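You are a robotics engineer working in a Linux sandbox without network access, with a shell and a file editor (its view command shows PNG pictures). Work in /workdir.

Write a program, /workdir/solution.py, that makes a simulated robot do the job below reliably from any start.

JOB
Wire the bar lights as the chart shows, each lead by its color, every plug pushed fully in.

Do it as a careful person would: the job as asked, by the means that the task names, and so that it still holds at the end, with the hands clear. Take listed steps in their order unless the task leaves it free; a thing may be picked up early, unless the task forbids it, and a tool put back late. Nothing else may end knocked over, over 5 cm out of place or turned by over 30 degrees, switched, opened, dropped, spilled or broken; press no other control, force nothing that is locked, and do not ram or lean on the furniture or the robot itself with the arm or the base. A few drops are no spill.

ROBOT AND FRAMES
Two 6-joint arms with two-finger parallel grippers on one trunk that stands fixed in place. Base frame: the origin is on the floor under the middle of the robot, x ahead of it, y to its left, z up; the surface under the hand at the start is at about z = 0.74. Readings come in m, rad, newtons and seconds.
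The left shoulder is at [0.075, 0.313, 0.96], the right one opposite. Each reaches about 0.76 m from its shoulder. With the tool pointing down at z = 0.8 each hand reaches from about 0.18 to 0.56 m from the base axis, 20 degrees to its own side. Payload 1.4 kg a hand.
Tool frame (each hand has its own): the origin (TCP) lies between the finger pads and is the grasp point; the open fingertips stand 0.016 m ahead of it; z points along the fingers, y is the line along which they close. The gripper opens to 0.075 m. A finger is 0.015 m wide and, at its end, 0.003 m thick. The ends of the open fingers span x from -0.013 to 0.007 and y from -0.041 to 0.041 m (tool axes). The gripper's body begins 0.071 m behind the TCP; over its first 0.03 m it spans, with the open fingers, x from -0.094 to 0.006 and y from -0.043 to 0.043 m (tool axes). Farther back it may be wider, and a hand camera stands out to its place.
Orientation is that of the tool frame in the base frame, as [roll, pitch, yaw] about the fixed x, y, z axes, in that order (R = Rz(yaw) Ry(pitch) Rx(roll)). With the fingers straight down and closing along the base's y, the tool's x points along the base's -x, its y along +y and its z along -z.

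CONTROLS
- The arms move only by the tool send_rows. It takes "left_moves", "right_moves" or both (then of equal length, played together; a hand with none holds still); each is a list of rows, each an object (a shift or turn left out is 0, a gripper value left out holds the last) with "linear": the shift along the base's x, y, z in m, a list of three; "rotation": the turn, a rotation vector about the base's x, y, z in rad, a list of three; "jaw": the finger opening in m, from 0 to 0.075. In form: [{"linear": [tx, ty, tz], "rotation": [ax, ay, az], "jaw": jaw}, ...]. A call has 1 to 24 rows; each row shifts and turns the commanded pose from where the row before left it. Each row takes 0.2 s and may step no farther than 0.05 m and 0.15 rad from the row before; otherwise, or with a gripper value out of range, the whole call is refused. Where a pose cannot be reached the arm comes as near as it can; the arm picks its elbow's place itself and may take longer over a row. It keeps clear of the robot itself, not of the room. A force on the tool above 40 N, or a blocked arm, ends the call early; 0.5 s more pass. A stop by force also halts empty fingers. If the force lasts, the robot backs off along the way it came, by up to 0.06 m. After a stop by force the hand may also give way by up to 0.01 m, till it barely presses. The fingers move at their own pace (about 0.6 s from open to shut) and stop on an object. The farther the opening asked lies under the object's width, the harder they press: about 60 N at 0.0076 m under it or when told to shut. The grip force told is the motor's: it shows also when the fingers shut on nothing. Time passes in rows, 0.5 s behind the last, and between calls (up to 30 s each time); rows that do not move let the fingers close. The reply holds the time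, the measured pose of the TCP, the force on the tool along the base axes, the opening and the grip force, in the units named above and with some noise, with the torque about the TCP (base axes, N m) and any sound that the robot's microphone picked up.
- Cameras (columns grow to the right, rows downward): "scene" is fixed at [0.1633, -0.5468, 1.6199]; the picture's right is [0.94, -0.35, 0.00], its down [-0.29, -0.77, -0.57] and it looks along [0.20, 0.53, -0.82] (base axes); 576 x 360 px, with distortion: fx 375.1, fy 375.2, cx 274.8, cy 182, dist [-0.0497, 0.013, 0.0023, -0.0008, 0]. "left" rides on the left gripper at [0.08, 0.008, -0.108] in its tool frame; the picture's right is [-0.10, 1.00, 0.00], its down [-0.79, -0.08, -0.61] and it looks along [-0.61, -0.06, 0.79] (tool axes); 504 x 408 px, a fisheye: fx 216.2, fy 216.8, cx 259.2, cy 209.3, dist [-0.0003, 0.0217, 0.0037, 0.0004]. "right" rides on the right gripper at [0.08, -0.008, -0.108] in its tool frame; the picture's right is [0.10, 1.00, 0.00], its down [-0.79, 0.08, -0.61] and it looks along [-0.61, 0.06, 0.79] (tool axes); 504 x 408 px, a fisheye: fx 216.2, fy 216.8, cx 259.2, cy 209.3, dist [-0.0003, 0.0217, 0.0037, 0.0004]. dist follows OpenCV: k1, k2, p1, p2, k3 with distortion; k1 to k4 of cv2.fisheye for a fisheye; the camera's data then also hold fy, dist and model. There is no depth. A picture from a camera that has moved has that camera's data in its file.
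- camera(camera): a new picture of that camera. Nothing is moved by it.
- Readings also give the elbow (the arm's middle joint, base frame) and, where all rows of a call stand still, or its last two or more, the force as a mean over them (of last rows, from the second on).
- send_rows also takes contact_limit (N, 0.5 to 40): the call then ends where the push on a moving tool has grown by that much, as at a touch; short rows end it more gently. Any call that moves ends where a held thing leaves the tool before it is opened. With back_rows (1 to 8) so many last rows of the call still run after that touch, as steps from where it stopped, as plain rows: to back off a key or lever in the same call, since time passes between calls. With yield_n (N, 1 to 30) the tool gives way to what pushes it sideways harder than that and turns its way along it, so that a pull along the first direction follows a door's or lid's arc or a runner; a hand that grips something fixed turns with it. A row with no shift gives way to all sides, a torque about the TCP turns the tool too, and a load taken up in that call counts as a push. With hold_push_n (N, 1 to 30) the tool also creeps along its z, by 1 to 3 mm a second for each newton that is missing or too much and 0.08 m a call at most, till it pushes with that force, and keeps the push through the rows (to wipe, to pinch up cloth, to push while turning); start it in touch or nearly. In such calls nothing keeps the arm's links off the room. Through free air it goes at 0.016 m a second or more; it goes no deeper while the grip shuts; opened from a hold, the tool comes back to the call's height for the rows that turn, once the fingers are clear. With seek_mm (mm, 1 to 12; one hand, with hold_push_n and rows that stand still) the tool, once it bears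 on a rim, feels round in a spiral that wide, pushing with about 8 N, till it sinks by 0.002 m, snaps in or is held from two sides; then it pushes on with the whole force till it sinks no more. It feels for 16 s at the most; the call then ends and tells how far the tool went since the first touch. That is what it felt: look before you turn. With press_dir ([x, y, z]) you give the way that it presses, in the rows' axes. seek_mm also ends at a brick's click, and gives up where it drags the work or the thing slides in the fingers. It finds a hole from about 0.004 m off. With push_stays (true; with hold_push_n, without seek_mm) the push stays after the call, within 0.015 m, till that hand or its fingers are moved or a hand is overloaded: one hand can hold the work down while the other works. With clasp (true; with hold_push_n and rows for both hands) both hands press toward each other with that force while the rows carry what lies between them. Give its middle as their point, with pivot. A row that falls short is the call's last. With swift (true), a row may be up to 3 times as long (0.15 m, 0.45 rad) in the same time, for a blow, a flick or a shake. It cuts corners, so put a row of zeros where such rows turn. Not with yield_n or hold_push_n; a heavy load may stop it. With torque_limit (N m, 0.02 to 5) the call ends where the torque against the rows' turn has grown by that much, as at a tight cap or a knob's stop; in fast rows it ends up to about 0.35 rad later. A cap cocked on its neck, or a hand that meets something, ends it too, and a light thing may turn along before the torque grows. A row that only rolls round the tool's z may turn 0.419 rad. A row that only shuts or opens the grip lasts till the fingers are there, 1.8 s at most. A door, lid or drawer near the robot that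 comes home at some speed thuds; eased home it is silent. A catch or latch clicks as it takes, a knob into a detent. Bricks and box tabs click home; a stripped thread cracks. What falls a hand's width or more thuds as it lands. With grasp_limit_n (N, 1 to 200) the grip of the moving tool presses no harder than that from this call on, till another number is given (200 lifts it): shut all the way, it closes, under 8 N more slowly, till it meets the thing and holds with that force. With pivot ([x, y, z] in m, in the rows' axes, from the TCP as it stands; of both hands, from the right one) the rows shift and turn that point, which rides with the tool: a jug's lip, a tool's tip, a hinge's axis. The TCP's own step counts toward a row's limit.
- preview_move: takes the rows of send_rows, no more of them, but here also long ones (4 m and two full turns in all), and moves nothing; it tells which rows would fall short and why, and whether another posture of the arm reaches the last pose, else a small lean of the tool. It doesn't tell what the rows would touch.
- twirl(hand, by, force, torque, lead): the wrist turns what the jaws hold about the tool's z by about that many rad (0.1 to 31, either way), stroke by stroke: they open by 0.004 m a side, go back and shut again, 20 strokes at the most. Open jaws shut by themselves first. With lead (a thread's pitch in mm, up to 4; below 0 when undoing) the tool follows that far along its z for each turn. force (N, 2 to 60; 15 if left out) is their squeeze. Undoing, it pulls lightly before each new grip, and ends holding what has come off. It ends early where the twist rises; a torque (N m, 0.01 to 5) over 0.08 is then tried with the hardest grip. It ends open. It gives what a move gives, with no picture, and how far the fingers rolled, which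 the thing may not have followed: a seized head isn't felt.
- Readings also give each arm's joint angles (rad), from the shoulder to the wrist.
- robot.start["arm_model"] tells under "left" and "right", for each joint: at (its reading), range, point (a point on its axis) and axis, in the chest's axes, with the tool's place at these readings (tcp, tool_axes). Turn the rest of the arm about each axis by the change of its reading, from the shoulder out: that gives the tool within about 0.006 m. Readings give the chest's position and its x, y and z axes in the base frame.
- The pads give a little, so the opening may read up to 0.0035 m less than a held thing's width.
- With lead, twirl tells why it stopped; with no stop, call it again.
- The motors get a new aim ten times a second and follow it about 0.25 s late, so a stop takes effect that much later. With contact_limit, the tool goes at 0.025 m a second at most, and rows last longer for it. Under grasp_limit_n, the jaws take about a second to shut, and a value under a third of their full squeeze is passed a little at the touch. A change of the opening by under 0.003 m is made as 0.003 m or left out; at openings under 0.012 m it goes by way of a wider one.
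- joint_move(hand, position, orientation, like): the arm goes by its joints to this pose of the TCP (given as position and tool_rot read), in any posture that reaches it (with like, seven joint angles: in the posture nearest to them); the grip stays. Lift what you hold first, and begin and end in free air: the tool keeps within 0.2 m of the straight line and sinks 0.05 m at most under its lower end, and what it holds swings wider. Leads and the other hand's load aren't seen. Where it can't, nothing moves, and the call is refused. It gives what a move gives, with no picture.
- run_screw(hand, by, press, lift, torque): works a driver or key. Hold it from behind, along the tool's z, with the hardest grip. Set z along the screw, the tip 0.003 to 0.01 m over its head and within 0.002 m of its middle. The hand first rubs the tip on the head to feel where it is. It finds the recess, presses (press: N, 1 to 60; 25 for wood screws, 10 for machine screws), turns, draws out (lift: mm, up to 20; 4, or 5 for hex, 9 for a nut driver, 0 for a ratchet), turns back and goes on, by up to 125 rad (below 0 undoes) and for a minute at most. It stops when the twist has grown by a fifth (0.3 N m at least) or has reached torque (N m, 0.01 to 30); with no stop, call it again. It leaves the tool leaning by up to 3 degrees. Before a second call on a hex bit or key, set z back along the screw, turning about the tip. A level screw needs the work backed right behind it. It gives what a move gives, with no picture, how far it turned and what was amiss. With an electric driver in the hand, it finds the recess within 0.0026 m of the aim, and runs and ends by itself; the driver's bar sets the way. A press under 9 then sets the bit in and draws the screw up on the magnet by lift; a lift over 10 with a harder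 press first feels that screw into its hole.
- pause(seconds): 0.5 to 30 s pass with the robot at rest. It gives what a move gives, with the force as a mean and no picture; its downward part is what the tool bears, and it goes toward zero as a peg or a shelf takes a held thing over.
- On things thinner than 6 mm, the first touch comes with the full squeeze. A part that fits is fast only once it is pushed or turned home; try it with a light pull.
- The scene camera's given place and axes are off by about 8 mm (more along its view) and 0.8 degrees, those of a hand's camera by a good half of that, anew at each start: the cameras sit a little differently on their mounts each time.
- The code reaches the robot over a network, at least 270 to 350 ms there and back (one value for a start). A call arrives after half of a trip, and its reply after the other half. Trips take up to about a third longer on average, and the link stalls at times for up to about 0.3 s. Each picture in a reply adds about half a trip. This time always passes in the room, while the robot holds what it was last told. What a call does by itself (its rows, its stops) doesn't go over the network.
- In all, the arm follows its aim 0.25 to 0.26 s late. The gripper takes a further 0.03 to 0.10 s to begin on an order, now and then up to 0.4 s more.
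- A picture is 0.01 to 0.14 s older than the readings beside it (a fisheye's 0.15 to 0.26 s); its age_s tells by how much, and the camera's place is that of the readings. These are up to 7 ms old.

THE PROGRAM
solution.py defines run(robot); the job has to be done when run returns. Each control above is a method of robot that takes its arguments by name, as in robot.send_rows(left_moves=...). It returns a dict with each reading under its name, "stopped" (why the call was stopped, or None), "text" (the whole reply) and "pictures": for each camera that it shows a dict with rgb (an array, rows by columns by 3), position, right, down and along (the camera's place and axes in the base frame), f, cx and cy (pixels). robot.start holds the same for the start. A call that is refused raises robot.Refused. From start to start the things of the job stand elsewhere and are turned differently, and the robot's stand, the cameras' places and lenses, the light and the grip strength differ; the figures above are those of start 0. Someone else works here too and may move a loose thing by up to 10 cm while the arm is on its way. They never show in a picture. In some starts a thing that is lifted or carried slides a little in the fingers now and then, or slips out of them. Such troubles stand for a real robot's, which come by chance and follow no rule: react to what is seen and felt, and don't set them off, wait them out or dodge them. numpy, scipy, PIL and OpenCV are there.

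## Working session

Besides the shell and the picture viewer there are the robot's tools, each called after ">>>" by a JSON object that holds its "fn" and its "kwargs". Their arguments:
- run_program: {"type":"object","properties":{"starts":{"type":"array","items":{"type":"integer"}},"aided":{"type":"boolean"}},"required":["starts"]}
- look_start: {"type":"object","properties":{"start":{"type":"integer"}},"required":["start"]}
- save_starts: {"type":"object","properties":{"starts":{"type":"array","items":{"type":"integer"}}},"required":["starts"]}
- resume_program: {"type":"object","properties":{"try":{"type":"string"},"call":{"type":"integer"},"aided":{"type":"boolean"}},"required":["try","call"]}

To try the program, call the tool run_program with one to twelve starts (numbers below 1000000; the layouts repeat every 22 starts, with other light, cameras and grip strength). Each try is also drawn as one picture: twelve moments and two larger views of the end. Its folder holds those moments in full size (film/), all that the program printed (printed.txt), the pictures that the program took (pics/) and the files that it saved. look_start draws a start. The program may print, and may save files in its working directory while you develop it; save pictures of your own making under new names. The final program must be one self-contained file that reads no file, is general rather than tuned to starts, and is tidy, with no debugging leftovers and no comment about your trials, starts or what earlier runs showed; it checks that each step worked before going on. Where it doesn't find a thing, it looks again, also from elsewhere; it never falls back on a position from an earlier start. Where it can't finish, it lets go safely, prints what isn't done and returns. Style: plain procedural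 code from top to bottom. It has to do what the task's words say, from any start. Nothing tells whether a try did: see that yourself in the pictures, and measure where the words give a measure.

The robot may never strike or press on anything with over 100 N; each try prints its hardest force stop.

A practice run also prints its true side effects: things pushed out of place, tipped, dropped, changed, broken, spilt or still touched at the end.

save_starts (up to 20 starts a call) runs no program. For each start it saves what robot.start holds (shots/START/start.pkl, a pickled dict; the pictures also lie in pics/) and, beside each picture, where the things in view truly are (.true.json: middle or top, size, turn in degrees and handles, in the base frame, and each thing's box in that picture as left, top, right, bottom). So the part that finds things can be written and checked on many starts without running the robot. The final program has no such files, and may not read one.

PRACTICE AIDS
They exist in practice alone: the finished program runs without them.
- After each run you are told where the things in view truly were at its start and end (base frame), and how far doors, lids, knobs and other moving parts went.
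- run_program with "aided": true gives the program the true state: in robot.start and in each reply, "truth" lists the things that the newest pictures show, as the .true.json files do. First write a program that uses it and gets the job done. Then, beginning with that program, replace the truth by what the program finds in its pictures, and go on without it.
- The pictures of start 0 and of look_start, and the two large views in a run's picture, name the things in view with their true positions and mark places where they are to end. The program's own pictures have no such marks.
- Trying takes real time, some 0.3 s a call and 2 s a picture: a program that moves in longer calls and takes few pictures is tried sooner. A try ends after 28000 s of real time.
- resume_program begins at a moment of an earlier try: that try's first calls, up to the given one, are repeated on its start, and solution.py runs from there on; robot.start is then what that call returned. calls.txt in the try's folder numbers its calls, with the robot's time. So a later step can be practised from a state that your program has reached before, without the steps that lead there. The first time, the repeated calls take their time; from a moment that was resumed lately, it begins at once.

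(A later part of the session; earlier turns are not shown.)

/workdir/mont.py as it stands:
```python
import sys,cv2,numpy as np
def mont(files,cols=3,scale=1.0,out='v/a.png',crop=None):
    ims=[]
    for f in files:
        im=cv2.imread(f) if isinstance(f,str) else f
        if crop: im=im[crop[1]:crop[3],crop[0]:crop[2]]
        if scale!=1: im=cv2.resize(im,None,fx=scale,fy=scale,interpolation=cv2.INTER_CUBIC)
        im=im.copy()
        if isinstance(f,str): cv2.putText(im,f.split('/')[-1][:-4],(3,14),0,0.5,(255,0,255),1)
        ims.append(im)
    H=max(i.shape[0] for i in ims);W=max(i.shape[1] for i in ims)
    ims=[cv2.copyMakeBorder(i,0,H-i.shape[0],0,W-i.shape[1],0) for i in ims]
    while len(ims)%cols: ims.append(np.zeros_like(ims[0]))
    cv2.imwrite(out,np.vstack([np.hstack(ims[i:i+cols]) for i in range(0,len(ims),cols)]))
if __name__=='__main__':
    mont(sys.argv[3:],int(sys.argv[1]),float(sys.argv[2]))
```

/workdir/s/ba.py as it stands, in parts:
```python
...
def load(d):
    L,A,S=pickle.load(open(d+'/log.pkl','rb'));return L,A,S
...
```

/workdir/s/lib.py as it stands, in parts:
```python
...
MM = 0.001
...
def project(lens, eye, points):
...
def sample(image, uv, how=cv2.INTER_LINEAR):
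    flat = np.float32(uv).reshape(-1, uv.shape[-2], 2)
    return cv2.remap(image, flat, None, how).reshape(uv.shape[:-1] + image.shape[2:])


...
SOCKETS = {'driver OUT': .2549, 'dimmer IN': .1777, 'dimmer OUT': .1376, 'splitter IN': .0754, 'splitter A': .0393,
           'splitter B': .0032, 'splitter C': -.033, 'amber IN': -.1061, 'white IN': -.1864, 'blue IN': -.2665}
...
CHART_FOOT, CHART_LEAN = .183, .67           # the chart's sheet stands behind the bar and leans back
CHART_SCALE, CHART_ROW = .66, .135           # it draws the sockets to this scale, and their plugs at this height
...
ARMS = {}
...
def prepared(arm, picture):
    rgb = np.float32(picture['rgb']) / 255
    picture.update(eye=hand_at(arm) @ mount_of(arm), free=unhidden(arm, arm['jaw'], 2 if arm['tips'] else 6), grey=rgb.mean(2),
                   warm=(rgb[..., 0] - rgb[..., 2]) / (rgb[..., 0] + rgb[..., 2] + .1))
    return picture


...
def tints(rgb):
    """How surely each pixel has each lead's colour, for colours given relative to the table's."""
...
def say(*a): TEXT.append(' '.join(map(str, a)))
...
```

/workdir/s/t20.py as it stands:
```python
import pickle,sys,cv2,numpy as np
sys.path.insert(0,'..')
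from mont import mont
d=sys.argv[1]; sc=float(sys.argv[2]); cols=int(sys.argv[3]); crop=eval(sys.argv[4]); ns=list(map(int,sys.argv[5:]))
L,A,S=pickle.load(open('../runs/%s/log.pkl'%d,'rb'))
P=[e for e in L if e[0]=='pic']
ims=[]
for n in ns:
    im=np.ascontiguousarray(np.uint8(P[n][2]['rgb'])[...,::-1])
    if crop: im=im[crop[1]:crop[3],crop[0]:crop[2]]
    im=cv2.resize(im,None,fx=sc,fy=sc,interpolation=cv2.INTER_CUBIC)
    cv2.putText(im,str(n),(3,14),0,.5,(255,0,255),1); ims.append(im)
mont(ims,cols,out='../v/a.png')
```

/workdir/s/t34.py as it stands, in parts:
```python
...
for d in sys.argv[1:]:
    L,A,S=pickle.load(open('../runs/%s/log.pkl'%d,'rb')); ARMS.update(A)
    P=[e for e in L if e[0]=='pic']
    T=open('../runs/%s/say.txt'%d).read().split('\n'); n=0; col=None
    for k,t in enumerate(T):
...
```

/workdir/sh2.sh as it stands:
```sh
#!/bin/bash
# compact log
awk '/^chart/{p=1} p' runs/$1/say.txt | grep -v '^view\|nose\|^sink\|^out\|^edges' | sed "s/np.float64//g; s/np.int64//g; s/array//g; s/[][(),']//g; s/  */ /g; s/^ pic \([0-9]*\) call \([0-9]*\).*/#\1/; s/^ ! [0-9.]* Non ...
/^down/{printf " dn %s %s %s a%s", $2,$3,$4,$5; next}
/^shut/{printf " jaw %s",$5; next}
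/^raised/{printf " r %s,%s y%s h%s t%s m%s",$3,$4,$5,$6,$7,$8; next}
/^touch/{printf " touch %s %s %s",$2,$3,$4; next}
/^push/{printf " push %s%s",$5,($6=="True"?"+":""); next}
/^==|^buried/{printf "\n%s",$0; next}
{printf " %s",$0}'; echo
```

>>> {"fn": "run_program", "kwargs": {"starts": [4,6,7,8,9,16,20,11,15,18,14,12], "aided": true}}

```text
start 4: the program ran to its end; ended at 945 s after 422 calls; force stops 0; side effects: none; picture: runs/033_start4/film.png
truly, at the start (base frame, m): black lead middle [0.343, 0.025, 0.744]; black plug middle [0.296, 0.212, 0.746], turned 52.0 degrees; black plug middle [0.401, -0.157, 0.746], turned -69.0 degrees; yellow lead middle [0.37, -0.058, 0.743]; yellow plug middle [0.338, 0.132, 0.746], turned 66.0 degrees; yellow plug middle [0.396, -0.248, 0.746], turned -91.0 degrees; green lead middle [0.573, 0.026, 0.743]; green plug middle [0.595, 0.216, 0.746], turned -65.0 degrees; green plug middle [0.552, -0.164, 0.746], turned -55.0 degrees; red lead middle [0.595, -0.104, 0.744]; red plug middle [0.546, 0.081, 0.746], turned -76.0 degrees; red plug middle [0.642, -0.29, 0.746], turned -1.0 degrees; blue lead middle [0.614, -0.027, 0.744]; blue plug middle [0.627, 0.163, 0.746], turned 68.0 degrees; blue plug middle [0.569, -0.213, 0.746], turned -113.0 degrees; brown mailer left front ear middle [0.327, -0.593, 0.741], turned to -0.0 degrees (shut 90.0, open 0.0)
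truly, at the end (base frame, m): black lead middle [0.36, 0.168, 0.755]; black plug middle [0.451, 0.235, 0.764], turned 5.0 degrees; black plug middle [0.452, 0.158, 0.764], turned 160.0 degrees; yellow lead middle [0.355, 0.101, 0.753]; yellow plug middle [0.452, 0.118, 0.765], turned 33.0 degrees; yellow plug middle [0.452, 0.056, 0.765], turned 146.0 degrees; green lead middle [0.366, -0.091, 0.749]; green plug middle [0.452, 0.02, 0.764], turned 1.0 degrees; green plug middle [0.452, -0.205, 0.765], turned -179.0 degrees; red lead middle [0.352, -0.071, 0.75]; red plug middle [0.452, -0.125, 0.765], turned 36.0 degrees; red plug middle [0.451, -0.016, 0.764], turned -170.0 degrees; blue lead middle [0.369, -0.175, 0.753]; blue plug middle [0.452, -0.285, 0.765], turned 17.0 degrees; blue plug middle [0.452, -0.052, 0.765], turned 171.0 degrees; brown mailer left front ear middle [0.327, -0.593, 0.741], turned to -0.0 degrees (shut 90.0, open 0.0)
truly, parts that move: brown mailer left front ear turns from 90 (shut) to 0 (open) degrees: -0 at the start, -0 to -0 on the way, -0 at the end; brown mailer left inner wall turns from 90 (shut) to 0 (open) degrees: 0 at the start, 0 to 0 on the way, 0 at the end; brown mailer left wall top turns from 90 (shut) to 0 (open) degrees: -0 at the start, -0 to -0 on the way, -0 at the end
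seated 10 takes 12 pushes 11

start 6: the program ran to its end; ended at 928 s after 396 calls; force stops 0; side effects: none; picture: runs/033_start6/film.png
truly, at the start (base frame, m): black lead middle [0.397, 0.227, 0.743]; black plug middle [0.36, 0.415, 0.746], turned -68.0 degrees; black plug middle [0.447, 0.044, 0.746], turned 90.0 degrees; yellow lead middle [0.424, 0.051, 0.745]; yellow plug middle [0.453, 0.239, 0.746], turned -27.0 degrees; yellow plug middle [0.395, -0.137, 0.746], turned 164.0 degrees; green lead middle [0.552, 0.166, 0.743]; green plug middle [0.554, -0.026, 0.746], turned 79.0 degrees; red lead middle [0.571, 0.021, 0.743]; red plug middle [0.574, 0.213, 0.746], turned -54.0 degrees; red plug middle [0.569, -0.171, 0.746], turned -33.0 degrees; blue lead middle [0.621, 0.124, 0.743]; blue plug middle [0.622, 0.316, 0.746], turned -53.0 degrees; blue plug middle [0.621, -0.068, 0.746], turned -18.0 degrees; brown mailer left front ear middle [0.327, -0.493, 0.741], turned to -0.0 degrees (shut 90.0, open 0.0); main breaker middle [0.35, 0.57, 0.774], turned -90.0 degrees
truly, at the end (base frame, m): black lead middle [0.351, 0.289, 0.749]; black plug middle [0.452, 0.335, 0.764], turned 20.0 degrees; black plug middle [0.452, 0.258, 0.765], turned -157.0 degrees; yellow lead middle [0.349, 0.188, 0.75]; yellow plug middle [0.451, 0.218, 0.764], turned -3.0 degrees; yellow plug middle [0.452, 0.156, 0.765], turned 159.0 degrees; green lead middle [0.366, 0.009, 0.75]; green plug middle [0.452, 0.12, 0.765], turned 14.0 degrees; green plug middle [0.451, -0.104, 0.765], turned 71.0 degrees; red lead middle [0.352, 0.026, 0.75]; red plug middle [0.452, -0.025, 0.765], turned 88.0 degrees; red plug middle [0.452, 0.084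, 0.765], turned 169.0 degrees; blue lead middle [0.367, -0.067, 0.754]; blue plug middle [0.451, 0.048, 0.764], turned 15.0 degrees; blue plug middle [0.452, -0.185, 0.765], turned 106.0 degrees; main breaker middle [0.35, 0.57, 0.774], turned -90.0 degrees
truly, parts that move: brown mailer left front ear turns from 90 (shut) to 0 (open) degrees: -0 at the start, -0 to -0 on the way, -0 at the end; brown mailer front wall turns from 90 (shut) to 0 (open) degrees: 0 at the start, 0 to 0 on the way, 0 at the end; brown mailer left inner wall turns from 90 (shut) to 0 (open) degrees: 0 at the start, 0 to 0 on the way, 0 at the end
seated 10 takes 11 pushes 11

start 7: the program ran to its end; ended at 923 s after 398 calls; force stops 0; side effects: none; picture: runs/033_start7/film.png
truly, at the start (base frame, m): black lead middle [0.341, -0.059, 0.743]; black plug middle [0.326, 0.132, 0.746], turned -26.0 degrees; black plug middle [0.356, -0.25, 0.746], turned -4.0 degrees; yellow lead middle [0.418, 0.055, 0.743]; yellow plug middle [0.383, 0.243, 0.746], turned -28.0 degrees; yellow plug middle [0.453, -0.134, 0.746], turned -119.0 degrees; green lead middle [0.594, 0.009, 0.743]; green plug middle [0.593, 0.201, 0.746], turned -30.0 degrees; green plug middle [0.595, -0.183, 0.746], turned -9.0 degrees; red lead middle [0.554, -0.034, 0.746]; red plug middle [0.536, 0.157, 0.746], turned 2.0 degrees; red plug middle [0.574, -0.225, 0.746], turned -173.0 degrees; blue lead middle [0.549, 0.013, 0.743]; blue plug middle [0.556, 0.205, 0.746], turned -27.0 degrees; blue plug middle [0.544, -0.178, 0.746], turned -32.0 degrees; main breaker middle [0.35, 0.47, 0.774], turned -90.0 degrees
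truly, at the end (base frame, m): black lead middle [0.35, 0.199, 0.75]; black plug middle [0.451, 0.235, 0.764], turned 0.0 degrees; black plug middle [0.452, 0.158, 0.765], turned 176.0 degrees; yellow lead middle [0.351, 0.073, 0.751]; yellow plug middle [0.452, 0.118, 0.765], turned -25.0 degrees; yellow plug middle [0.452, 0.056, 0.765], turned -178.0 degrees; green lead middle [0.366, -0.097, 0.749]; green plug middle [0.451, -0.205, 0.764], turned 21.0 degrees; green plug middle [0.451, 0.02, 0.764], turned -172.0 degrees; red lead middle [0.351, -0.067, 0.751]; red plug middle [0.451, -0.125, 0.764], turned -90.0 degrees; red plug middle [0.452, -0.016, 0.765], turned -90.0 degrees; blue lead middle [0.368, -0.166, 0.752]; blue plug middle [0.452, -0.052, 0.765], turned 3.0 degrees; blue plug middle [0.451, -0.285, 0.764], turned 178.0 degrees; main breaker middle [0.35, 0.47, 0.774], turned -90.0 degrees
truly, parts that move: brown mailer left front ear turns from 90 (shut) to 0 (open) degrees: -0 at the start, -0 to -0 on the way, -0 at the end; brown mailer left inner wall turns from 90 (shut) to 0 (open) degrees: 0 at the start, 0 to 0 on the way, 0 at the end
seated 10 takes 11 pushes 10

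start 8: the program ran to its end; ended at 163 s after 68 calls; force stops 0; side effects: none; picture: runs/033_start8/film.png
truly, at the start (base frame, m): black lead middle [0.348, 0.036, 0.743]; black plug middle [0.352, 0.228, 0.746], turned -31.0 degrees; black plug middle [0.344, -0.156, 0.746], turned -10.0 degrees; yellow lead middle [0.424, -0.089, 0.743]; yellow plug middle [0.394, 0.101, 0.746], turned -31.0 degrees; yellow plug middle [0.453, -0.278, 0.746], turned -49.0 degrees; green lead middle [0.576, 0.122, 0.744]; green plug middle [0.548, 0.311, 0.746], turned -171.0 degrees; green plug middle [0.608, -0.068, 0.746], turned -80.0 degrees; red lead middle [0.588, -0.104, 0.744]; red plug middle [0.55, 0.085, 0.746], turned -81.0 degrees; red plug middle [0.628, -0.291, 0.746], turned 53.0 degrees; blue lead middle [0.568, 0.026, 0.743]; blue plug middle [0.579, 0.216, 0.746], turned -77.0 degrees; blue plug middle [0.552, -0.164, 0.746], turned -59.0 degrees; brown mailer left front ear middle [0.327, -0.593, 0.741], turned to -0.0 degrees (shut 90.0, open 0.0)
truly, at the end (base frame, m): black lead middle [0.348, 0.036, 0.743]; black plug middle [0.344, -0.156, 0.746], turned -10.0 degrees; yellow lead middle [0.424, -0.089, 0.743]; yellow plug middle [0.394, 0.101, 0.746], turned -31.0 degrees; yellow plug middle [0.453, -0.278, 0.746], turned -49.0 degrees; green lead middle [0.576, 0.122, 0.744]; green plug middle [0.548, 0.311, 0.746], turned -171.0 degrees; green plug middle [0.608, -0.068, 0.746], turned -80.0 degrees; red lead middle [0.588, -0.104, 0.744]; red plug middle [0.55, 0.085, 0.746], turned -81.0 degrees; red plug middle [0.628, -0.291, 0.746], turned 53.0 degrees; blue lead middle [0.568, 0.026, 0.743]; blue plug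 middle [0.579, 0.216, 0.746], turned -77.0 degrees; blue plug middle [0.552, -0.164, 0.746], turned -59.0 degrees; main breaker middle [0.35, 0.47, 0.774], turned -90.0 degrees; brown mailer left front ear middle [0.327, -0.593, 0.741], turned to -0.0 degrees (shut 90.0, open 0.0)
truly, parts that move: brown mailer left front ear turns from 90 (shut) to 0 (open) degrees: -0 at the start, -0 to -0 on the way, -0 at the end; brown mailer left inner wall turns from 90 (shut) to 0 (open) degrees: 0 at the start, 0 to 0 on the way, 0 at the end; brown mailer front wall turns from 90 (shut) to 0 (open) degrees: 0 at the start, 0 to 0 on the way, 0 at the end
seated 0 takes 0 pushes 0

start 9: the program ran to its end; ended at 875 s after 379 calls; force stops 0; side effects: none; picture: runs/033_start9/film.png
truly, at the start (base frame, m): black lead middle [0.413, 0.131, 0.744]; black plug middle [0.36, 0.316, 0.746], turned 65.0 degrees; black plug middle [0.452, -0.057, 0.746], turned -87.0 degrees; yellow lead middle [0.437, -0.027, 0.743]; yellow plug middle [0.442, 0.165, 0.746], turned 3.0 degrees; yellow plug middle [0.433, -0.219, 0.746], turned -22.0 degrees; green lead middle [0.57, 0.095, 0.743]; green plug middle [0.598, 0.285, 0.746], turned -44.0 degrees; red lead middle [0.587, -0.032, 0.743]; red plug middle [0.57, 0.159, 0.747], turned -86.0 degrees; red plug middle [0.606, -0.223, 0.746], turned 1.0 degrees; blue lead middle [0.63, 0.15, 0.743]; blue plug middle [0.638, 0.341, 0.746], turned -55.0 degrees; blue plug middle [0.622, -0.042, 0.746], turned -20.0 degrees; main breaker middle [0.35, 0.52, 0.774], turned -90.0 degrees; brown mailer left front ear middle [0.327, -0.543, 0.741], turned to -0.0 degrees (shut 90.0, open 0.0)
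truly, at the end (base frame, m): black lead middle [0.358, 0.219, 0.754]; black plug middle [0.451, 0.285, 0.764], turned 11.0 degrees; black plug middle [0.452, 0.208, 0.764], turned -173.0 degrees; yellow lead middle [0.355, 0.154, 0.75]; yellow plug middle [0.452, 0.168, 0.764], turned 0.0 degrees; yellow plug middle [0.452, 0.106, 0.765], turned -176.0 degrees; green lead middle [0.366, -0.042, 0.749]; green plug middle [0.452, 0.07, 0.764], turned 26.0 degrees; green plug middle [0.452, -0.155, 0.765], turned 172.0 degrees; red lead middle [0.351, -0.022, 0.75]; red plug middle [0.452, -0.075, 0.765], turned 7.0 degrees; red plug middle [0.451, 0.034, 0.764], turned 174.0 degrees; blue lead middle [0.367, -0.117, 0.754]; blue plug middle [0.452, -0.002, 0.765], turned 11.0 degrees; blue plug middle [0.452, -0.235, 0.765], turned -142.0 degrees; main breaker middle [0.35, 0.52, 0.774], turned -90.0 degrees
truly, parts that move: brown mailer left front ear turns from 90 (shut) to 0 (open) degrees: -0 at the start, -0 to -0 on the way, -0 at the end; brown mailer front wall turns from 90 (shut) to 0 (open) degrees: 0 at the start, 0 to 0 on the way, 0 at the end; brown mailer left inner wall turns from 90 (shut) to 0 (open) degrees: 0 at the start, 0 to 0 on the way, 0 at the end; brown mailer left outer wall turns from 90 (shut) to 0 (open) degrees: -0 at the start, -0 to -0 on the way, -0 at the end; brown mailer left back ear turns from 90 (shut) to 0 (open) degrees: 0 at the start, 0 to 0 on the way, 0 at the end; brown mailer left wall top turns from 90 (shut) to 0 (open) degrees: -0 at the start, -0 to -0 on the way, -0 at the end; brown mailer left lid wing turns from 90 (shut) to 0 (open) degrees: 0 at the start, 0 to 0 on the way, 0 at the end
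seated 10 takes 10 pushes 10

start 16: the program ran to its end; ended at 1199 s after 473 calls; force stops 1, the hardest at 40 N; side effects: none; picture: runs/033_start16/film.png
truly, at the start (base frame, m): black lead middle [0.4, -0.023, 0.743]; black plug middle [0.445, 0.163, 0.746], turned -44.0 degrees; black plug middle [0.355, -0.21, 0.746], turned -22.0 degrees; yellow lead middle [0.424, -0.103, 0.743]; yellow plug middle [0.439, 0.088, 0.746], turned -44.0 degrees; yellow plug middle [0.408, -0.294, 0.746], turned -62.0 degrees; green lead middle [0.56, -0.01, 0.743]; green plug middle [0.545, 0.18, 0.746], turned -63.0 degrees; green plug middle [0.592, -0.198, 0.746], turned 42.0 degrees; red lead middle [0.584, -0.093, 0.745]; red plug middle [0.59, 0.092, 0.746], turned -79.0 degrees; red plug middle [0.546, -0.279, 0.746], turned -37.0 degrees; blue lead middle [0.578, -0.058, 0.744]; blue plug middle [0.594, 0.128, 0.746], turned -155.0 degrees; blue plug middle [0.536, -0.244, 0.746], turned -47.0 degrees; brown mailer left front ear middle [0.327, -0.593, 0.741], turned to -0.0 degrees (shut 90.0, open 0.0)
truly, at the end (base frame, m): black lead middle [0.356, 0.17, 0.75]; black plug middle [0.452, 0.235, 0.765], turned -20.0 degrees; black plug middle [0.452, 0.158, 0.764], turned 178.0 degrees; yellow lead middle [0.361, 0.14, 0.747]; yellow plug middle [0.446, 0.159, 0.746], turned -135.0 degrees; yellow plug middle [0.452, 0.056, 0.765], turned -153.0 degrees; green lead middle [0.366, -0.095, 0.749]; green plug middle [0.451, -0.205, 0.764], turned 1.0 degrees; green plug middle [0.452, 0.02, 0.765], turned -177.0 degrees; red lead middle [0.351, -0.073, 0.75]; red plug middle [0.452, -0.125, 0.764], turned -23.0 degrees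; red plug middle [0.452, -0.016, 0.764], turned 172.0 degrees; blue lead middle [0.367, -0.166, 0.754]; blue plug middle [0.452, -0.052, 0.765], turned -23.0 degrees; blue plug middle [0.452, -0.285, 0.764], turned 165.0 degrees; main breaker middle [0.35, 0.47, 0.774], turned -90.0 degrees
truly, parts that move: brown mailer left front ear turns from 90 (shut) to 0 (open) degrees: -0 at the start, -0 to -0 on the way, -0 at the end; brown mailer left inner wall turns from 90 (shut) to 0 (open) degrees: 0 at the start, 0 to 0 on the way, 0 at the end
seated 9 takes 10 pushes 11

start 20: the program ran to its end; ended at 896 s after 384 calls; force stops 0; side effects: none; picture: runs/033_start20/film.png
truly, at the start (base frame, m): black lead middle [0.393, 0.131, 0.743]; black plug middle [0.419, 0.321, 0.746], turned -38.0 degrees; black plug middle [0.367, -0.058, 0.746], turned -17.0 degrees; yellow lead middle [0.439, -0.126, 0.743]; yellow plug middle [0.423, 0.066, 0.746], turned -28.0 degrees; yellow plug middle [0.454, -0.317, 0.746], turned -28.0 degrees; green lead middle [0.621, 0.094, 0.743]; green plug middle [0.644, 0.285, 0.746], turned -20.0 degrees; green plug middle [0.598, -0.096, 0.746], turned 39.0 degrees; red lead middle [0.57, -0.044, 0.743]; red plug middle [0.569, 0.146, 0.746], turned -99.0 degrees; red plug middle [0.559, -0.235, 0.746], turned -64.0 degrees; blue lead middle [0.604, -0.096, 0.744]; blue plug middle [0.541, 0.079, 0.746], turned -58.0 degrees; blue plug middle [0.608, -0.285, 0.746], turned -39.0 degrees; main breaker middle [0.35, 0.47, 0.774], turned -90.0 degrees
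truly, at the end (base frame, m): black lead middle [0.35, 0.195, 0.749]; black plug middle [0.452, 0.235, 0.764], turned 1.0 degrees; black plug middle [0.451, 0.158, 0.764], turned 176.0 degrees; yellow lead middle [0.349, 0.086, 0.751]; yellow plug middle [0.452, 0.118, 0.765], turned 10.0 degrees; yellow plug middle [0.452, 0.056, 0.765], turned 111.0 degrees; green lead middle [0.366, -0.092, 0.75]; green plug middle [0.452, 0.02, 0.765], turned -15.0 degrees; green plug middle [0.452, -0.205, 0.764], turned -174.0 degrees; red lead middle [0.351, -0.075, 0.75]; red plug middle [0.451, -0.125, 0.764], turned 17.0 degrees; red plug middle [0.452, -0.016, 0.764], turned 175.0 degrees; blue lead middle [0.368, -0.172, 0.75]; blue plug middle [0.452, -0.285, 0.765], turned -30.0 degrees; blue plug middle [0.451, -0.052, 0.764], turned 176.0 degrees; brown mailer left front ear middle [0.327, -0.593, 0.741], turned to -0.0 degrees (shut 90.0, open 0.0)
truly, parts that move: brown mailer left front ear turns from 90 (shut) to 0 (open) degrees: -0 at the start, -0 to -0 on the way, -0 at the end; brown mailer left inner wall turns from 90 (shut) to 0 (open) degrees: 0 at the start, 0 to 0 on the way, 0 at the end
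seated 10 takes 10 pushes 10

start 11: the program ran to its end; ended at 989 s after 417 calls; force stops 0; side effects: none; picture: runs/033_start11/film.png
truly, at the start (base frame, m): black lead middle [0.43, 0.126, 0.743]; black plug middle [0.449, 0.317, 0.746], turned -36.0 degrees; black plug middle [0.41, -0.065, 0.746], turned -15.0 degrees; yellow lead middle [0.469, 0.035, 0.743]; yellow plug middle [0.476, 0.226, 0.746], turned -42.0 degrees; yellow plug middle [0.462, -0.157, 0.746], turned -60.0 degrees; green lead middle [0.647, 0.055, 0.743]; green plug middle [0.648, 0.246, 0.746], turned -26.0 degrees; green plug middle [0.646, -0.137, 0.746], turned -7.0 degrees; red lead middle [0.617, -0.087, 0.743]; red plug middle [0.617, 0.104, 0.746], turned -61.0 degrees; red plug middle [0.616, -0.279, 0.746], turned -41.0 degrees; blue lead middle [0.618, 0.134, 0.743]; blue plug middle [0.65, 0.323, 0.746], turned -74.0 degrees; main breaker middle [0.4, 0.52, 0.774], turned -90.0 degrees; brown mailer left front ear middle [0.377, -0.543, 0.741], turned to -0.0 degrees (shut 90.0, open 0.0)
truly, at the end (base frame, m): black lead middle [0.401, 0.238, 0.749]; black plug middle [0.502, 0.285, 0.764], turned 5.0 degrees; black plug middle [0.502, 0.208, 0.764], turned 176.0 degrees; yellow lead middle [0.399, 0.137, 0.75]; yellow plug middle [0.502, 0.168, 0.764], turned -16.0 degrees; yellow plug middle [0.502, 0.106, 0.765], turned 111.0 degrees; green lead middle [0.42, -0.053, 0.749]; green plug middle [0.502, -0.155, 0.764], turned 18.0 degrees; green plug middle [0.501, 0.07, 0.766], turned -52.0 degrees; red lead middle [0.401, -0.023, 0.75]; red plug middle [0.502, -0.075, 0.765], turned -6.0 degrees; red plug middle [0.502, 0.034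, 0.764], turned -175.0 degrees; blue lead middle [0.417, -0.118, 0.753]; blue plug middle [0.502, -0.002, 0.765], turned -121.0 degrees; blue plug middle [0.501, -0.235, 0.764], turned -178.0 degrees; main breaker middle [0.4, 0.52, 0.774], turned -90.0 degrees
truly, parts that move: brown mailer left front ear turns from 90 (shut) to 0 (open) degrees: -0 at the start, -0 to -0 on the way, -0 at the end; brown mailer front wall turns from 90 (shut) to 0 (open) degrees: 0 at the start, 0 to 0 on the way, 0 at the end; brown mailer left inner wall turns from 90 (shut) to 0 (open) degrees: 0 at the start, 0 to 0 on the way, 0 at the end; brown mailer left outer wall turns from 90 (shut) to 0 (open) degrees: -0 at the start, -0 to -0 on the way, -0 at the end; brown mailer left wall top turns from 90 (shut) to 0 (open) degrees: -0 at the start, -0 to -0 on the way, -0 at the end; brown mailer left lid wing turns from 90 (shut) to 0 (open) degrees: 0 at the start, 0 to 0 on the way, 0 at the end; brown mailer left back ear turns from 90 (shut) to 0 (open) degrees: 0 at the start, 0 to 0 on the way, 0 at the end
seated 10 takes 12 pushes 10

start 15: the program ran to its end; ended at 1054 s after 437 calls; force stops 0; side effects: none; picture: runs/033_start15/film.png
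truly, at the start (base frame, m): black lead middle [0.397, -0.053, 0.743]; black plug middle [0.389, 0.137, 0.746], turned -37.0 degrees; black plug middle [0.376, -0.241, 0.746], turned -57.0 degrees; yellow lead middle [0.429, 0.076, 0.744]; yellow plug middle [0.491, 0.256, 0.746], turned -146.0 degrees; yellow plug middle [0.356, -0.1, 0.746], turned -83.0 degrees; green lead middle [0.678, 0.059, 0.743]; green plug middle [0.704, 0.25, 0.746], turned 5.0 degrees; green plug middle [0.655, -0.131, 0.746], turned 1.0 degrees; red lead middle [0.618, -0.111, 0.743]; red plug middle [0.62, 0.081, 0.746], turned -45.0 degrees; red plug middle [0.615, -0.302, 0.746], turned -27.0 degrees; blue lead middle [0.64, -0.006, 0.743]; blue plug middle [0.633, 0.186, 0.746], turned -50.0 degrees; blue plug middle [0.647, -0.197, 0.746], turned -15.0 degrees; main breaker middle [0.4, 0.47, 0.774], turned -90.0 degrees
truly, at the end (base frame, m): black lead middle [0.4, 0.196, 0.75]; black plug middle [0.502, 0.235, 0.765], turned -12.0 degrees; black plug middle [0.502, 0.158, 0.764], turned -172.0 degrees; yellow lead middle [0.399, 0.081, 0.752]; yellow plug middle [0.502, 0.118, 0.764], turned 24.0 degrees; yellow plug middle [0.502, 0.056, 0.765], turned 95.0 degrees; green lead middle [0.416, -0.093, 0.749]; green plug middle [0.502, 0.02, 0.764], turned 14.0 degrees; green plug middle [0.502, -0.205, 0.764], turned -168.0 degrees; red lead middle [0.402, -0.074, 0.75]; red plug middle [0.502, -0.125, 0.764], turned -3.0 degrees; red plug middle [0.502, -0.016, 0.765], turned -155.0 degrees; blue lead middle [0.42, -0.161, 0.753]; blue plug middle [0.502, -0.052, 0.765], turned 17.0 degrees; blue plug middle [0.502, -0.285, 0.764], turned 169.0 degrees; brown mailer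 left front ear middle [0.377, -0.593, 0.741], turned to -0.0 degrees (shut 90.0, open 0.0)
truly, parts that move: brown mailer left front ear turns from 90 (shut) to 0 (open) degrees: -0 at the start, -0 to -0 on the way, -0 at the end; brown mailer left inner wall turns from 90 (shut) to 0 (open) degrees: 0 at the start, 0 to 0 on the way, 0 at the end; brown mailer front wall turns from 90 (shut) to 0 (open) degrees: 0 at the start, 0 to 0 on the way, 0 at the end
seated 10 takes 14 pushes 10

start 18: the program ran to its end; ended at 857 s after 377 calls; force stops 0; side effects: none; picture: runs/033_start18/film.png
truly, at the start (base frame, m): black lead middle [0.422, 0.116, 0.743]; black plug middle [0.395, 0.306, 0.746], turned 38.0 degrees; black plug middle [0.449, -0.073, 0.746], turned 36.0 degrees; yellow lead middle [0.43, -0.137, 0.743]; yellow plug middle [0.412, 0.054, 0.746], turned 12.0 degrees; yellow plug middle [0.446, -0.328, 0.746], turned 39.0 degrees; green lead middle [0.552, 0.029, 0.744]; green plug middle [0.563, -0.162, 0.746], turned -38.0 degrees; red lead middle [0.544, -0.037, 0.744]; red plug middle [0.548, -0.229, 0.746], turned -131.0 degrees; blue lead middle [0.586, -0.109, 0.743]; blue plug middle [0.588, 0.083, 0.746], turned -43.0 degrees; blue plug middle [0.583, -0.301, 0.746], turned -16.0 degrees; main breaker middle [0.35, 0.47, 0.774], turned -90.0 degrees; thumb nut middle [0.385, 0.57, 0.756], turned -90.0 degrees; blue breaker middle [0.46, 0.49, 0.774], turned -90.0 degrees
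truly, at the end (base frame, m): black lead middle [0.352, 0.185, 0.748]; black plug middle [0.452, 0.235, 0.764], turned 15.0 degrees; black plug middle [0.451, 0.158, 0.764], turned -163.0 degrees; yellow lead middle [0.349, 0.083, 0.751]; yellow plug middle [0.451, 0.117, 0.765], turned 79.0 degrees; yellow plug middle [0.452, 0.056, 0.765], turned 156.0 degrees; green lead middle [0.366, -0.097, 0.749]; green plug middle [0.451, -0.205, 0.764], turned -8.0 degrees; green plug middle [0.451, 0.02, 0.764], turned 179.0 degrees; red lead middle [0.355, -0.088, 0.75]; red plug middle [0.452, -0.125, 0.764], turned -12.0 degrees; red plug middle [0.452, -0.016, 0.765], turned -122.0 degrees; blue lead middle [0.367, -0.17, 0.753]; blue plug middle [0.452, -0.285, 0.764], turned 20.0 degrees; blue plug middle [0.451, -0.052, 0.764], turned -179.0 degrees; main breaker middle [0.35, 0.47, 0.774], turned -90.0 degrees
truly, parts that move: brown mailer left front ear turns from 90 (shut) to 0 (open) degrees: -0 at the start, -0 to -0 on the way, -0 at the end; brown mailer left inner wall turns from 90 (shut) to 0 (open) degrees: 0 at the start, 0 to 0 on the way, 0 at the end; brown mailer left wall top turns from 90 (shut) to 0 (open) degrees: -0 at the start, -0 to -0 on the way, -0 at the end; brown mailer left lid wing turns from 90 (shut) to 0 (open) degrees: 0 at the start, 0 to 0 on the way, 0 at the end
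seated 10 takes 11 pushes 10

start 14: the program ran to its end; ended at 1013 s after 427 calls; force stops 0; side effects: none; picture: runs/033_start14/film.png
truly, at the start (base frame, m): black lead middle [0.396, 0.067, 0.744]; black plug middle [0.441, 0.253, 0.746], turned -71.0 degrees; black plug middle [0.357, -0.119, 0.746], turned -146.0 degrees; yellow lead middle [0.432, 0.069, 0.743]; yellow plug middle [0.389, 0.255, 0.746], turned -27.0 degrees; yellow plug middle [0.458, -0.12, 0.746], turned -71.0 degrees; green lead middle [0.669, 0.106, 0.743]; green plug middle [0.696, 0.296, 0.746], turned 163.0 degrees; green plug middle [0.637, -0.083, 0.75], turned 13.0 degrees; red lead middle [0.641, -0.035, 0.743]; red plug middle [0.649, 0.156, 0.746], turned -25.0 degrees; red plug middle [0.657, -0.225, 0.746], turned -6.0 degrees; blue lead middle [0.625, 0.028, 0.743]; blue plug middle [0.611, 0.219, 0.746], turned -63.0 degrees; blue plug middle [0.639, -0.163, 0.746], turned -38.0 degrees; red breaker middle [0.51, 0.43, 0.774], turned -90.0 degrees
truly, at the end (base frame, m): black lead middle [0.402, 0.233, 0.75]; black plug middle [0.501, 0.285, 0.764], turned -5.0 degrees; black plug middle [0.502, 0.208, 0.765], turned -177.0 degrees; yellow lead middle [0.404, 0.141, 0.75]; yellow plug middle [0.502, 0.168, 0.765], turned -24.0 degrees; yellow plug middle [0.502, 0.106, 0.765], turned 111.0 degrees; green lead middle [0.416, -0.043, 0.75]; green plug middle [0.502, 0.07, 0.765], turned -15.0 degrees; green plug middle [0.502, -0.155, 0.765], turned 168.0 degrees; red lead middle [0.403, -0.03, 0.765]; red plug middle [0.502, -0.075, 0.764], turned 90.0 degrees; red plug middle [0.502, 0.034, 0.764], turned 90.0 degrees; blue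 lead middle [0.42, -0.13, 0.754]; blue plug middle [0.502, -0.235, 0.764], turned 12.0 degrees; blue plug middle [0.502, -0.002, 0.765], turned 91.0 degrees; main breaker middle [0.4, 0.52, 0.774], turned -90.0 degrees
truly, parts that move: brown mailer left front ear turns from 90 (shut) to 0 (open) degrees: -0 at the start, -0 to -0 on the way, -0 at the end; brown mailer left inner wall turns from 90 (shut) to 0 (open) degrees: 0 at the start, 0 to 0 on the way, 0 at the end; brown mailer front wall turns from 90 (shut) to 0 (open) degrees: 0 at the start, 0 to 0 on the way, 0 at the end
seated 10 takes 13 pushes 10

start 12: the program ran to its end; ended at 1186 s after 488 calls; force stops 0; side effects: none; picture: runs/033_start12/film.png
truly, at the start (base frame, m): black lead middle [0.343, -0.024, 0.743]; black plug middle [0.311, 0.165, 0.746], turned -21.0 degrees; black plug middle [0.374, -0.213, 0.746], turned 1.0 degrees; yellow lead middle [0.437, 0.023, 0.743]; yellow plug middle [0.421, 0.214, 0.746], turned -35.0 degrees; yellow plug middle [0.453, -0.168, 0.746], turned -53.0 degrees; green lead middle [0.543, -0.038, 0.743]; green plug middle [0.535, -0.23, 0.746], turned 41.0 degrees; red lead middle [0.554, -0.105, 0.744]; red plug middle [0.544, 0.086, 0.748], turned -172.0 degrees; red plug middle [0.537, -0.295, 0.746], turned -8.0 degrees; blue lead middle [0.591, -0.023, 0.743]; blue plug middle [0.572, 0.167, 0.746], turned 111.0 degrees; blue plug middle [0.607, -0.214, 0.746], turned 49.0 degrees; main breaker middle [0.35, 0.47, 0.774], turned -90.0 degrees; brown mailer left front ear middle [0.327, -0.593, 0.741], turned to -0.0 degrees (shut 90.0, open 0.0)
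truly, at the end (base frame, m): black lead middle [0.35, 0.197, 0.75]; black plug middle [0.452, 0.235, 0.764], turned 7.0 degrees; black plug middle [0.452, 0.158, 0.764], turned -155.0 degrees; yellow lead middle [0.35, 0.08, 0.75]; yellow plug middle [0.451, 0.118, 0.764], turned 3.0 degrees; yellow plug middle [0.452, 0.056, 0.765], turned -150.0 degrees; green lead middle [0.37, -0.081, 0.753]; green plug middle [0.452, 0.02, 0.765], turned 26.0 degrees; green plug middle [0.452, -0.205, 0.764], turned -176.0 degrees; red lead middle [0.36, -0.048, 0.751]; red plug middle [0.451, -0.016, 0.765], turned 92.0 degrees; red plug middle [0.451, -0.125, 0.764], turned 90.0 degrees; blue lead middle [0.367, -0.171, 0.751]; blue plug middle [0.451, -0.285, 0.764], turned -10.0 degrees; blue plug middle [0.451, -0.052, 0.764], turned -165.0 degrees; main breaker middle [0.35, 0.47, 0.774], turned -90.0 degrees
truly, parts that move: brown mailer left front ear turns from 90 (shut) to 0 (open) degrees: -0 at the start, -0 to -0 on the way, -0 at the end; brown mailer left inner wall turns from 90 (shut) to 0 (open) degrees: 0 at the start, 0 to 0 on the way, 0 at the end; brown mailer left wall top turns from 90 (shut) to 0 (open) degrees: -0 at the start, -0 to -0 on the way, -0 at the end; brown mailer left outer wall turns from 90 (shut) to 0 (open) degrees: -0 at the start, -0 to -0 on the way, -0 at the end; brown mailer left back ear turns from 90 (shut) to 0 (open) degrees: 0 at the start, 0 to 0 on the way, 0 at the end
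seated 10 takes 13 pushes 10
```

```bash
cd /workdir; cat runs/033_start8/say.txt | cut -c1-200; ./sh2.sh 033_start16 | cut -c1-500 | grep -v '^== \(green\|red\|blue\)'
```

```text
  pic 0 call 3 left
view [35.1 21.5  6.1  0.4  0.4 -0.1] 47
  pic 1 call 5 left
view [ 1.7 -1.5  4.7  0.3  0.5 -0.1] 47
  pic 2 call 7 left
view [ 0.   0.  -0.   0.2 -0.1  0.3] 22
  pic 3 call 9 left
view [ 0.3 -1.1  0.6 -0.1 -0.2 -0.1] 36
  pic 4 call 11 left
view [-0.3  0.3  0.5 -0.2 -0.  -0.1] 46
  pic 5 call 13 left
view [-0.7 -1.  -1.1 -0.1 -0.2  0.2] 30
  pic 6 call 15 left
view [ 1.2 -0.3  0.4 -0.   0.2  0. ] 35
  pic 7 call 17 left
view [ 0.7 -0.   0.5 -0.   0.  -0.1] 29
  pic 8 call 19 left
view [0.1 0.4 0.3 0.1 0.1 0. ] 32
  pic 9 call 21 left
view [-0.8  0.3 -0.8 -0.1 -0.1  0.1] 21
  pic 10 call 23 left
view [ 1.5 -1.6  1.3  0.3  0.6  0.1] 17
  pic 11 call 25 left
view [-0.1 -0.8 -0.1 -0.  -0.   0.1] 23
  pic 12 call 27 left
view [ 0.3 -0.3 -0.1 -0.1 -0.   0. ] 36
errors [-1.1 -2.1  5.7  4.8  5.6 -4.5  2.3  0.7 -2.9  3.1 -3.9 -1.9 38.5 18.   3.5]
  pic 13 call 30 right
view [47.1  7.1  7.4 -1.7  6.3 -0.2] 43
  pic 14 call 32 right
view [17.2  4.4  5.7 -0.7  6.5 -0. ] 45
  pic 15 call 34 right
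view [8.3 0.4 4.  0.7 2.1 0.3] 23
  pic 16 call 36 right
view [ 0.6 -0.8 -0.2  0.3  0.1  0.1] 35
  pic 17 call 38 right
view [-1.3 -1.2 -0.6  0.  -0.1  0.2] 46
  pic 18 call 40 right
view [ 1.4  0.3 -0.2 -0.1 -0.2 -0. ] 32
  pic 19 call 42 right
view [-0.1  0.8  0.  -0.1  0.1 -0.1] 33
  pic 20 call 44 right
view [ 0.8 -0.2  1.8 -0.2  0.4 -0. ] 29
  pic 21 call 46 right
view [-0.7 -0.9 -0.3 -0.  -0.3  0.1] 31
  pic 22 call 48 right
view [-0.1  1.4  1.9 -0.4 -0.1  0. ] 18
  pic 23 call 50 right
  pic 24 call 52 right
view [-0.4  0.2 -1.4  0.1 -0.3  0.2] 24
  pic 25 call 54 right
view [ 0.1  0.3  0.   0.1 -0.2  0. ] 33
  pic 26 call 56 right
view [ 0.2 -0.1  0.9 -0.   0.1  0. ] 44
errors [ -4.3   7.    9.8  88.9 -21.    7.8   0.2  -2.1  -0.1  -4.9   8.6  -3.4  61.6  15.6   2.6]
  pic 27 call 58 right
chart 0.47 ['black', 'black', 'yellow', 'yellow', 'green', 'red', 'blue', 'red', 'green', 'blue']
  pic 28 call 61 left
chart 0.39 ['black', 'black', 'yellow', 'yellow', 'green', 'red', 'blue', 'red', 'green', 'blue']
  pic 29 call 63 left
chart 0.27 ['black', 'black', 'yellow', 'yellow', 'green', 'red', 'blue', 'red', 'green', 'blue']
  pic 30 call 66 right
chart 0.48 ['black', 'black', 'yellow', 'yellow', 'green', 'red', 'blue', 'red', 'green', 'blue']
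 chart 0.95 black black yellow yellow green red blue red green blue #28 #29 #30 #31
buried black 226 0 yellow 0 0 green 5 1 red 19 0 blue 8 2 black yellow
== yellow -26.2 105.6 83.0 0.03 right 0 30 -5 -57.4 -277.8 -96.0 0.35 right 0 30 0 #32 #33 r -26.4,106.7 y84.1 h-0.1 t2.1 m0.18 dn -0.3 2.3 2.5 a0.003  ! 184.3 stopped in row 1 right hand: the force on the tool passed its limit at 40 N the readings are from after the stop; the commanded pose is now the measured one  jaw 0.0107 #34 held -2.2 -2.7 1.4 #35 touch 1.1 -1.1 -1. push 19.2+ #36 #37
== yellow -76.9 -156.5 -68.0 0.23 left 0 30 0 #38 #39 r -76.8,-158.3 y-67.8 h2.4 t-1.8 m0.17 dn 3.6 -1.1 -1.1 a0.0 jaw 0.011 #40 held -0.5 -0.9 2.8 #41 touch 7.4 -0.3 -0.4 !snap push 6.5+ #42
buried black 145 0 green 4 1 red 9 0 blue 10 1 black
== black -18.6 185.3 73.0 0.07 left 0 30 -5 -108.6 -188.5 -105.0 0.37 left 0 38 0 #43 dn 1.1 0.6 0.2 a0.0 jaw 0.011 #44 held -0.7 -0.9 0.2 #45 touch 5.2 0.2 0.3 !snap push 7.2+ #46 #47
== black -93.1 -69.8 -83.0 0.25 left 0 30 0 #48 #49 r -93.5,-72.1 y-83.4 h-0.5 t6.9 m0.23 dn 1.6 0.6 1.6 a0.0 jaw 0.011 #50 held -0.8 -1.1 1.1 #51 touch 6.9 -0.2 -0.5 !snap push 6.8+ #52
buried green 0 0 red 8 0 blue 0 0 
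buried red 0 0 blue 0 0 
buried blue 0 0 
buried yellow 20 0  #106 #107 #108 #109
== yellow -19.3 178.9 -50.0 0.04 None None #110 #111 #112 #113 #114 #115 #116
buried yellow 11 0 yellow #117 #118 #119 #120
== yellow -21.4 180.2 -53.0 0.04 None None #121 #122 #123
buried yellow 4 0 yellow
== yellow -21.4 180.2 -53.0 0.04 None None #124 #125 #126
```

```bash
cd /workdir/s; python3 t20.py 033_start8 1.3 2 None 26 27 28 30
```

```text
(no output)
```

View /workdir/v/a.png

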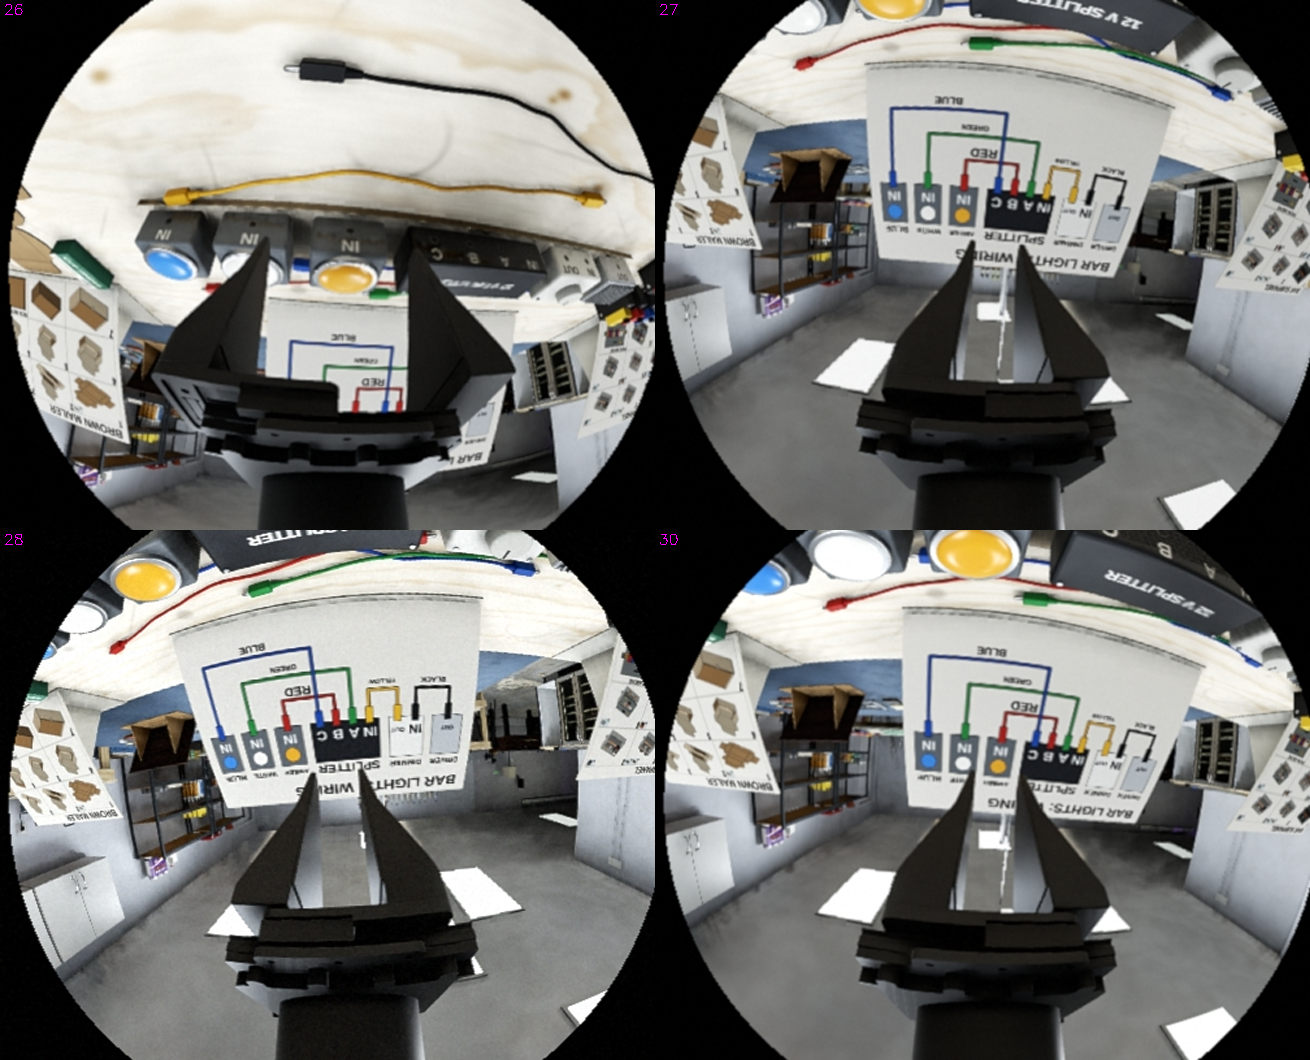

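```bash
cd /workdir/s; cat > t35.py <<'EOF'
import sys,pickle,re,numpy as np,glob
from lib import *
for d in sys.argv[1:]:
    L,A,S=pickle.load(open('../runs/%s/log.pkl'%d,'rb')); ARMS.update(A)
    P=[e for e in L if e[0]=='pic']
    T=open('../runs/%s/say.txt'%d).read().split('\n')
    for t in T:
        if t.startswith('  pic'): n=int(t.split()[1])
        if t.startswith('chart'):
            e=P[n]; arm=ARMS[e[1]]; arm.update(e[3],jaw=float(e[3]['jaw'])); picture=prepared(arm,dict(e[2])); options=[]
            for aside, up in product(np.arange(-14, 15, 2) * MM, np.arange(-15, 16, 3) * MM):
                spots = [[(CHART_FOOT + CHART_LEAN * row, CHART_SCALE * middle + aside + across, row)
                      for row in CHART_ROW + up + np.array([-.005, 0, .005]) for across in (-.002, 0, .002, .012)]
                     for middle in SOCKETS.values()]
                rgb = sample(np.float32(picture['rgb']), project(picture, picture['eye'], np.array(spots)))
                paper = np.median(rgb[:, 3::4], (0, 1)) + 1
                likes = np.repeat(tints(np.delete(rgb, np.s_[3::4], 1) / paper).mean(2), 2, 0).T
                choice = linear_sum_assignment(-likes)[1]
                options.append((likes[range(10), choice].min(), aside*1e3,up*1e3, list(np.round(likes[range(10), choice].astype(float),2)),list(paper)))
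            o=max(options); print(d,n,t[:10],round(float(o[0]),2),o[1:3],*o[3],np.array(o[4]))
EOF
python3 t35.py 033_start8 033_start4 033_start6 033_start7 033_start9 033_start20 033_start14 | sed 's/np.float64//g'; grep -h '^chart' ../runs/03[123]*/say.txt | cut -c1-11 | tr '\n' ' '
```

```text
033_start8 27 chart 0.47 0.47 ((8.0), (3.0)) 0.47 0.7 0.81 0.95 0.94 0.98 0.99 0.87 0.75 0.73 [198.  199.7 196.9]
033_start8 28 chart 0.39 0.68 ((12.0), (6.0)) 0.68 0.88 0.87 0.93 0.92 0.96 0.99 0.94 0.84 0.86 [223.8 225.6 221.7]
033_start8 29 chart 0.27 0.78 ((12.0), (3.0)) 0.9 1.0 0.95 1.0 0.98 0.99 0.99 0.9 0.79 0.78 [214.9 216.2 212.7]
033_start8 30 chart 0.48 0.48 ((8.0), (0.0)) 0.48 0.74 0.82 0.95 0.95 0.97 0.99 0.83 0.7 0.62 [210.9 212.7 209.2]
033_start4 27 chart 0.75 0.75 ((2.0), (3.0)) 0.99 1.0 0.95 0.98 0.98 1.0 1.0 0.97 0.85 0.75 [202.4 197.1 186.9]
033_start6 27 chart 0.89 0.89 ((-2.0), (3.0)) 1.0 1.0 0.93 0.99 0.96 0.95 0.98 0.94 0.89 0.91 [214.1 210.  207.5]
033_start7 27 chart 0.94 0.94 ((0.0), (0.0)) 0.96 1.0 0.94 0.97 0.96 0.97 1.0 0.99 0.98 1.0 [176.3 174.1 170.1]
033_start9 27 chart 0.93 0.93 ((-2.0), (3.0)) 1.0 1.0 0.99 0.99 0.97 0.97 0.99 0.96 0.93 0.96 [206.9 216.8 216.5]
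033_start20 27 chart 0.92 0.92 ((0.0), (0.0)) 1.0 1.0 0.94 0.96 0.93 0.94 0.99 0.94 0.92 0.97 [245.1 240.9 229. ]
033_start14 26 chart 0.9  0.9 ((0.0), (0.0)) 0.9 0.97 0.91 0.94 0.92 0.92 0.97 0.95 0.93 0.98 [203.7 206.9 201.7]
chart 0.95  chart 0.99  chart 0.88  chart 0.94  chart 0.91  chart 0.93  chart 0.16  chart 0.57  chart 0.93  chart 0.94  chart 0.93  chart 0.75  chart 0.92  chart 0.93  chart 0.0 [ chart 0.19  chart 0.51  chart 0.96  chart 0.84  chart 0.95  chart 0.89  chart 0.9 [ chart 0.94  chart 0.95  chart 0.67  chart 0.92  chart 0.75  chart 0.89  chart 0.94  chart 0.47  chart 0.39  chart 0.27  chart 0.48  chart 0.93  
```

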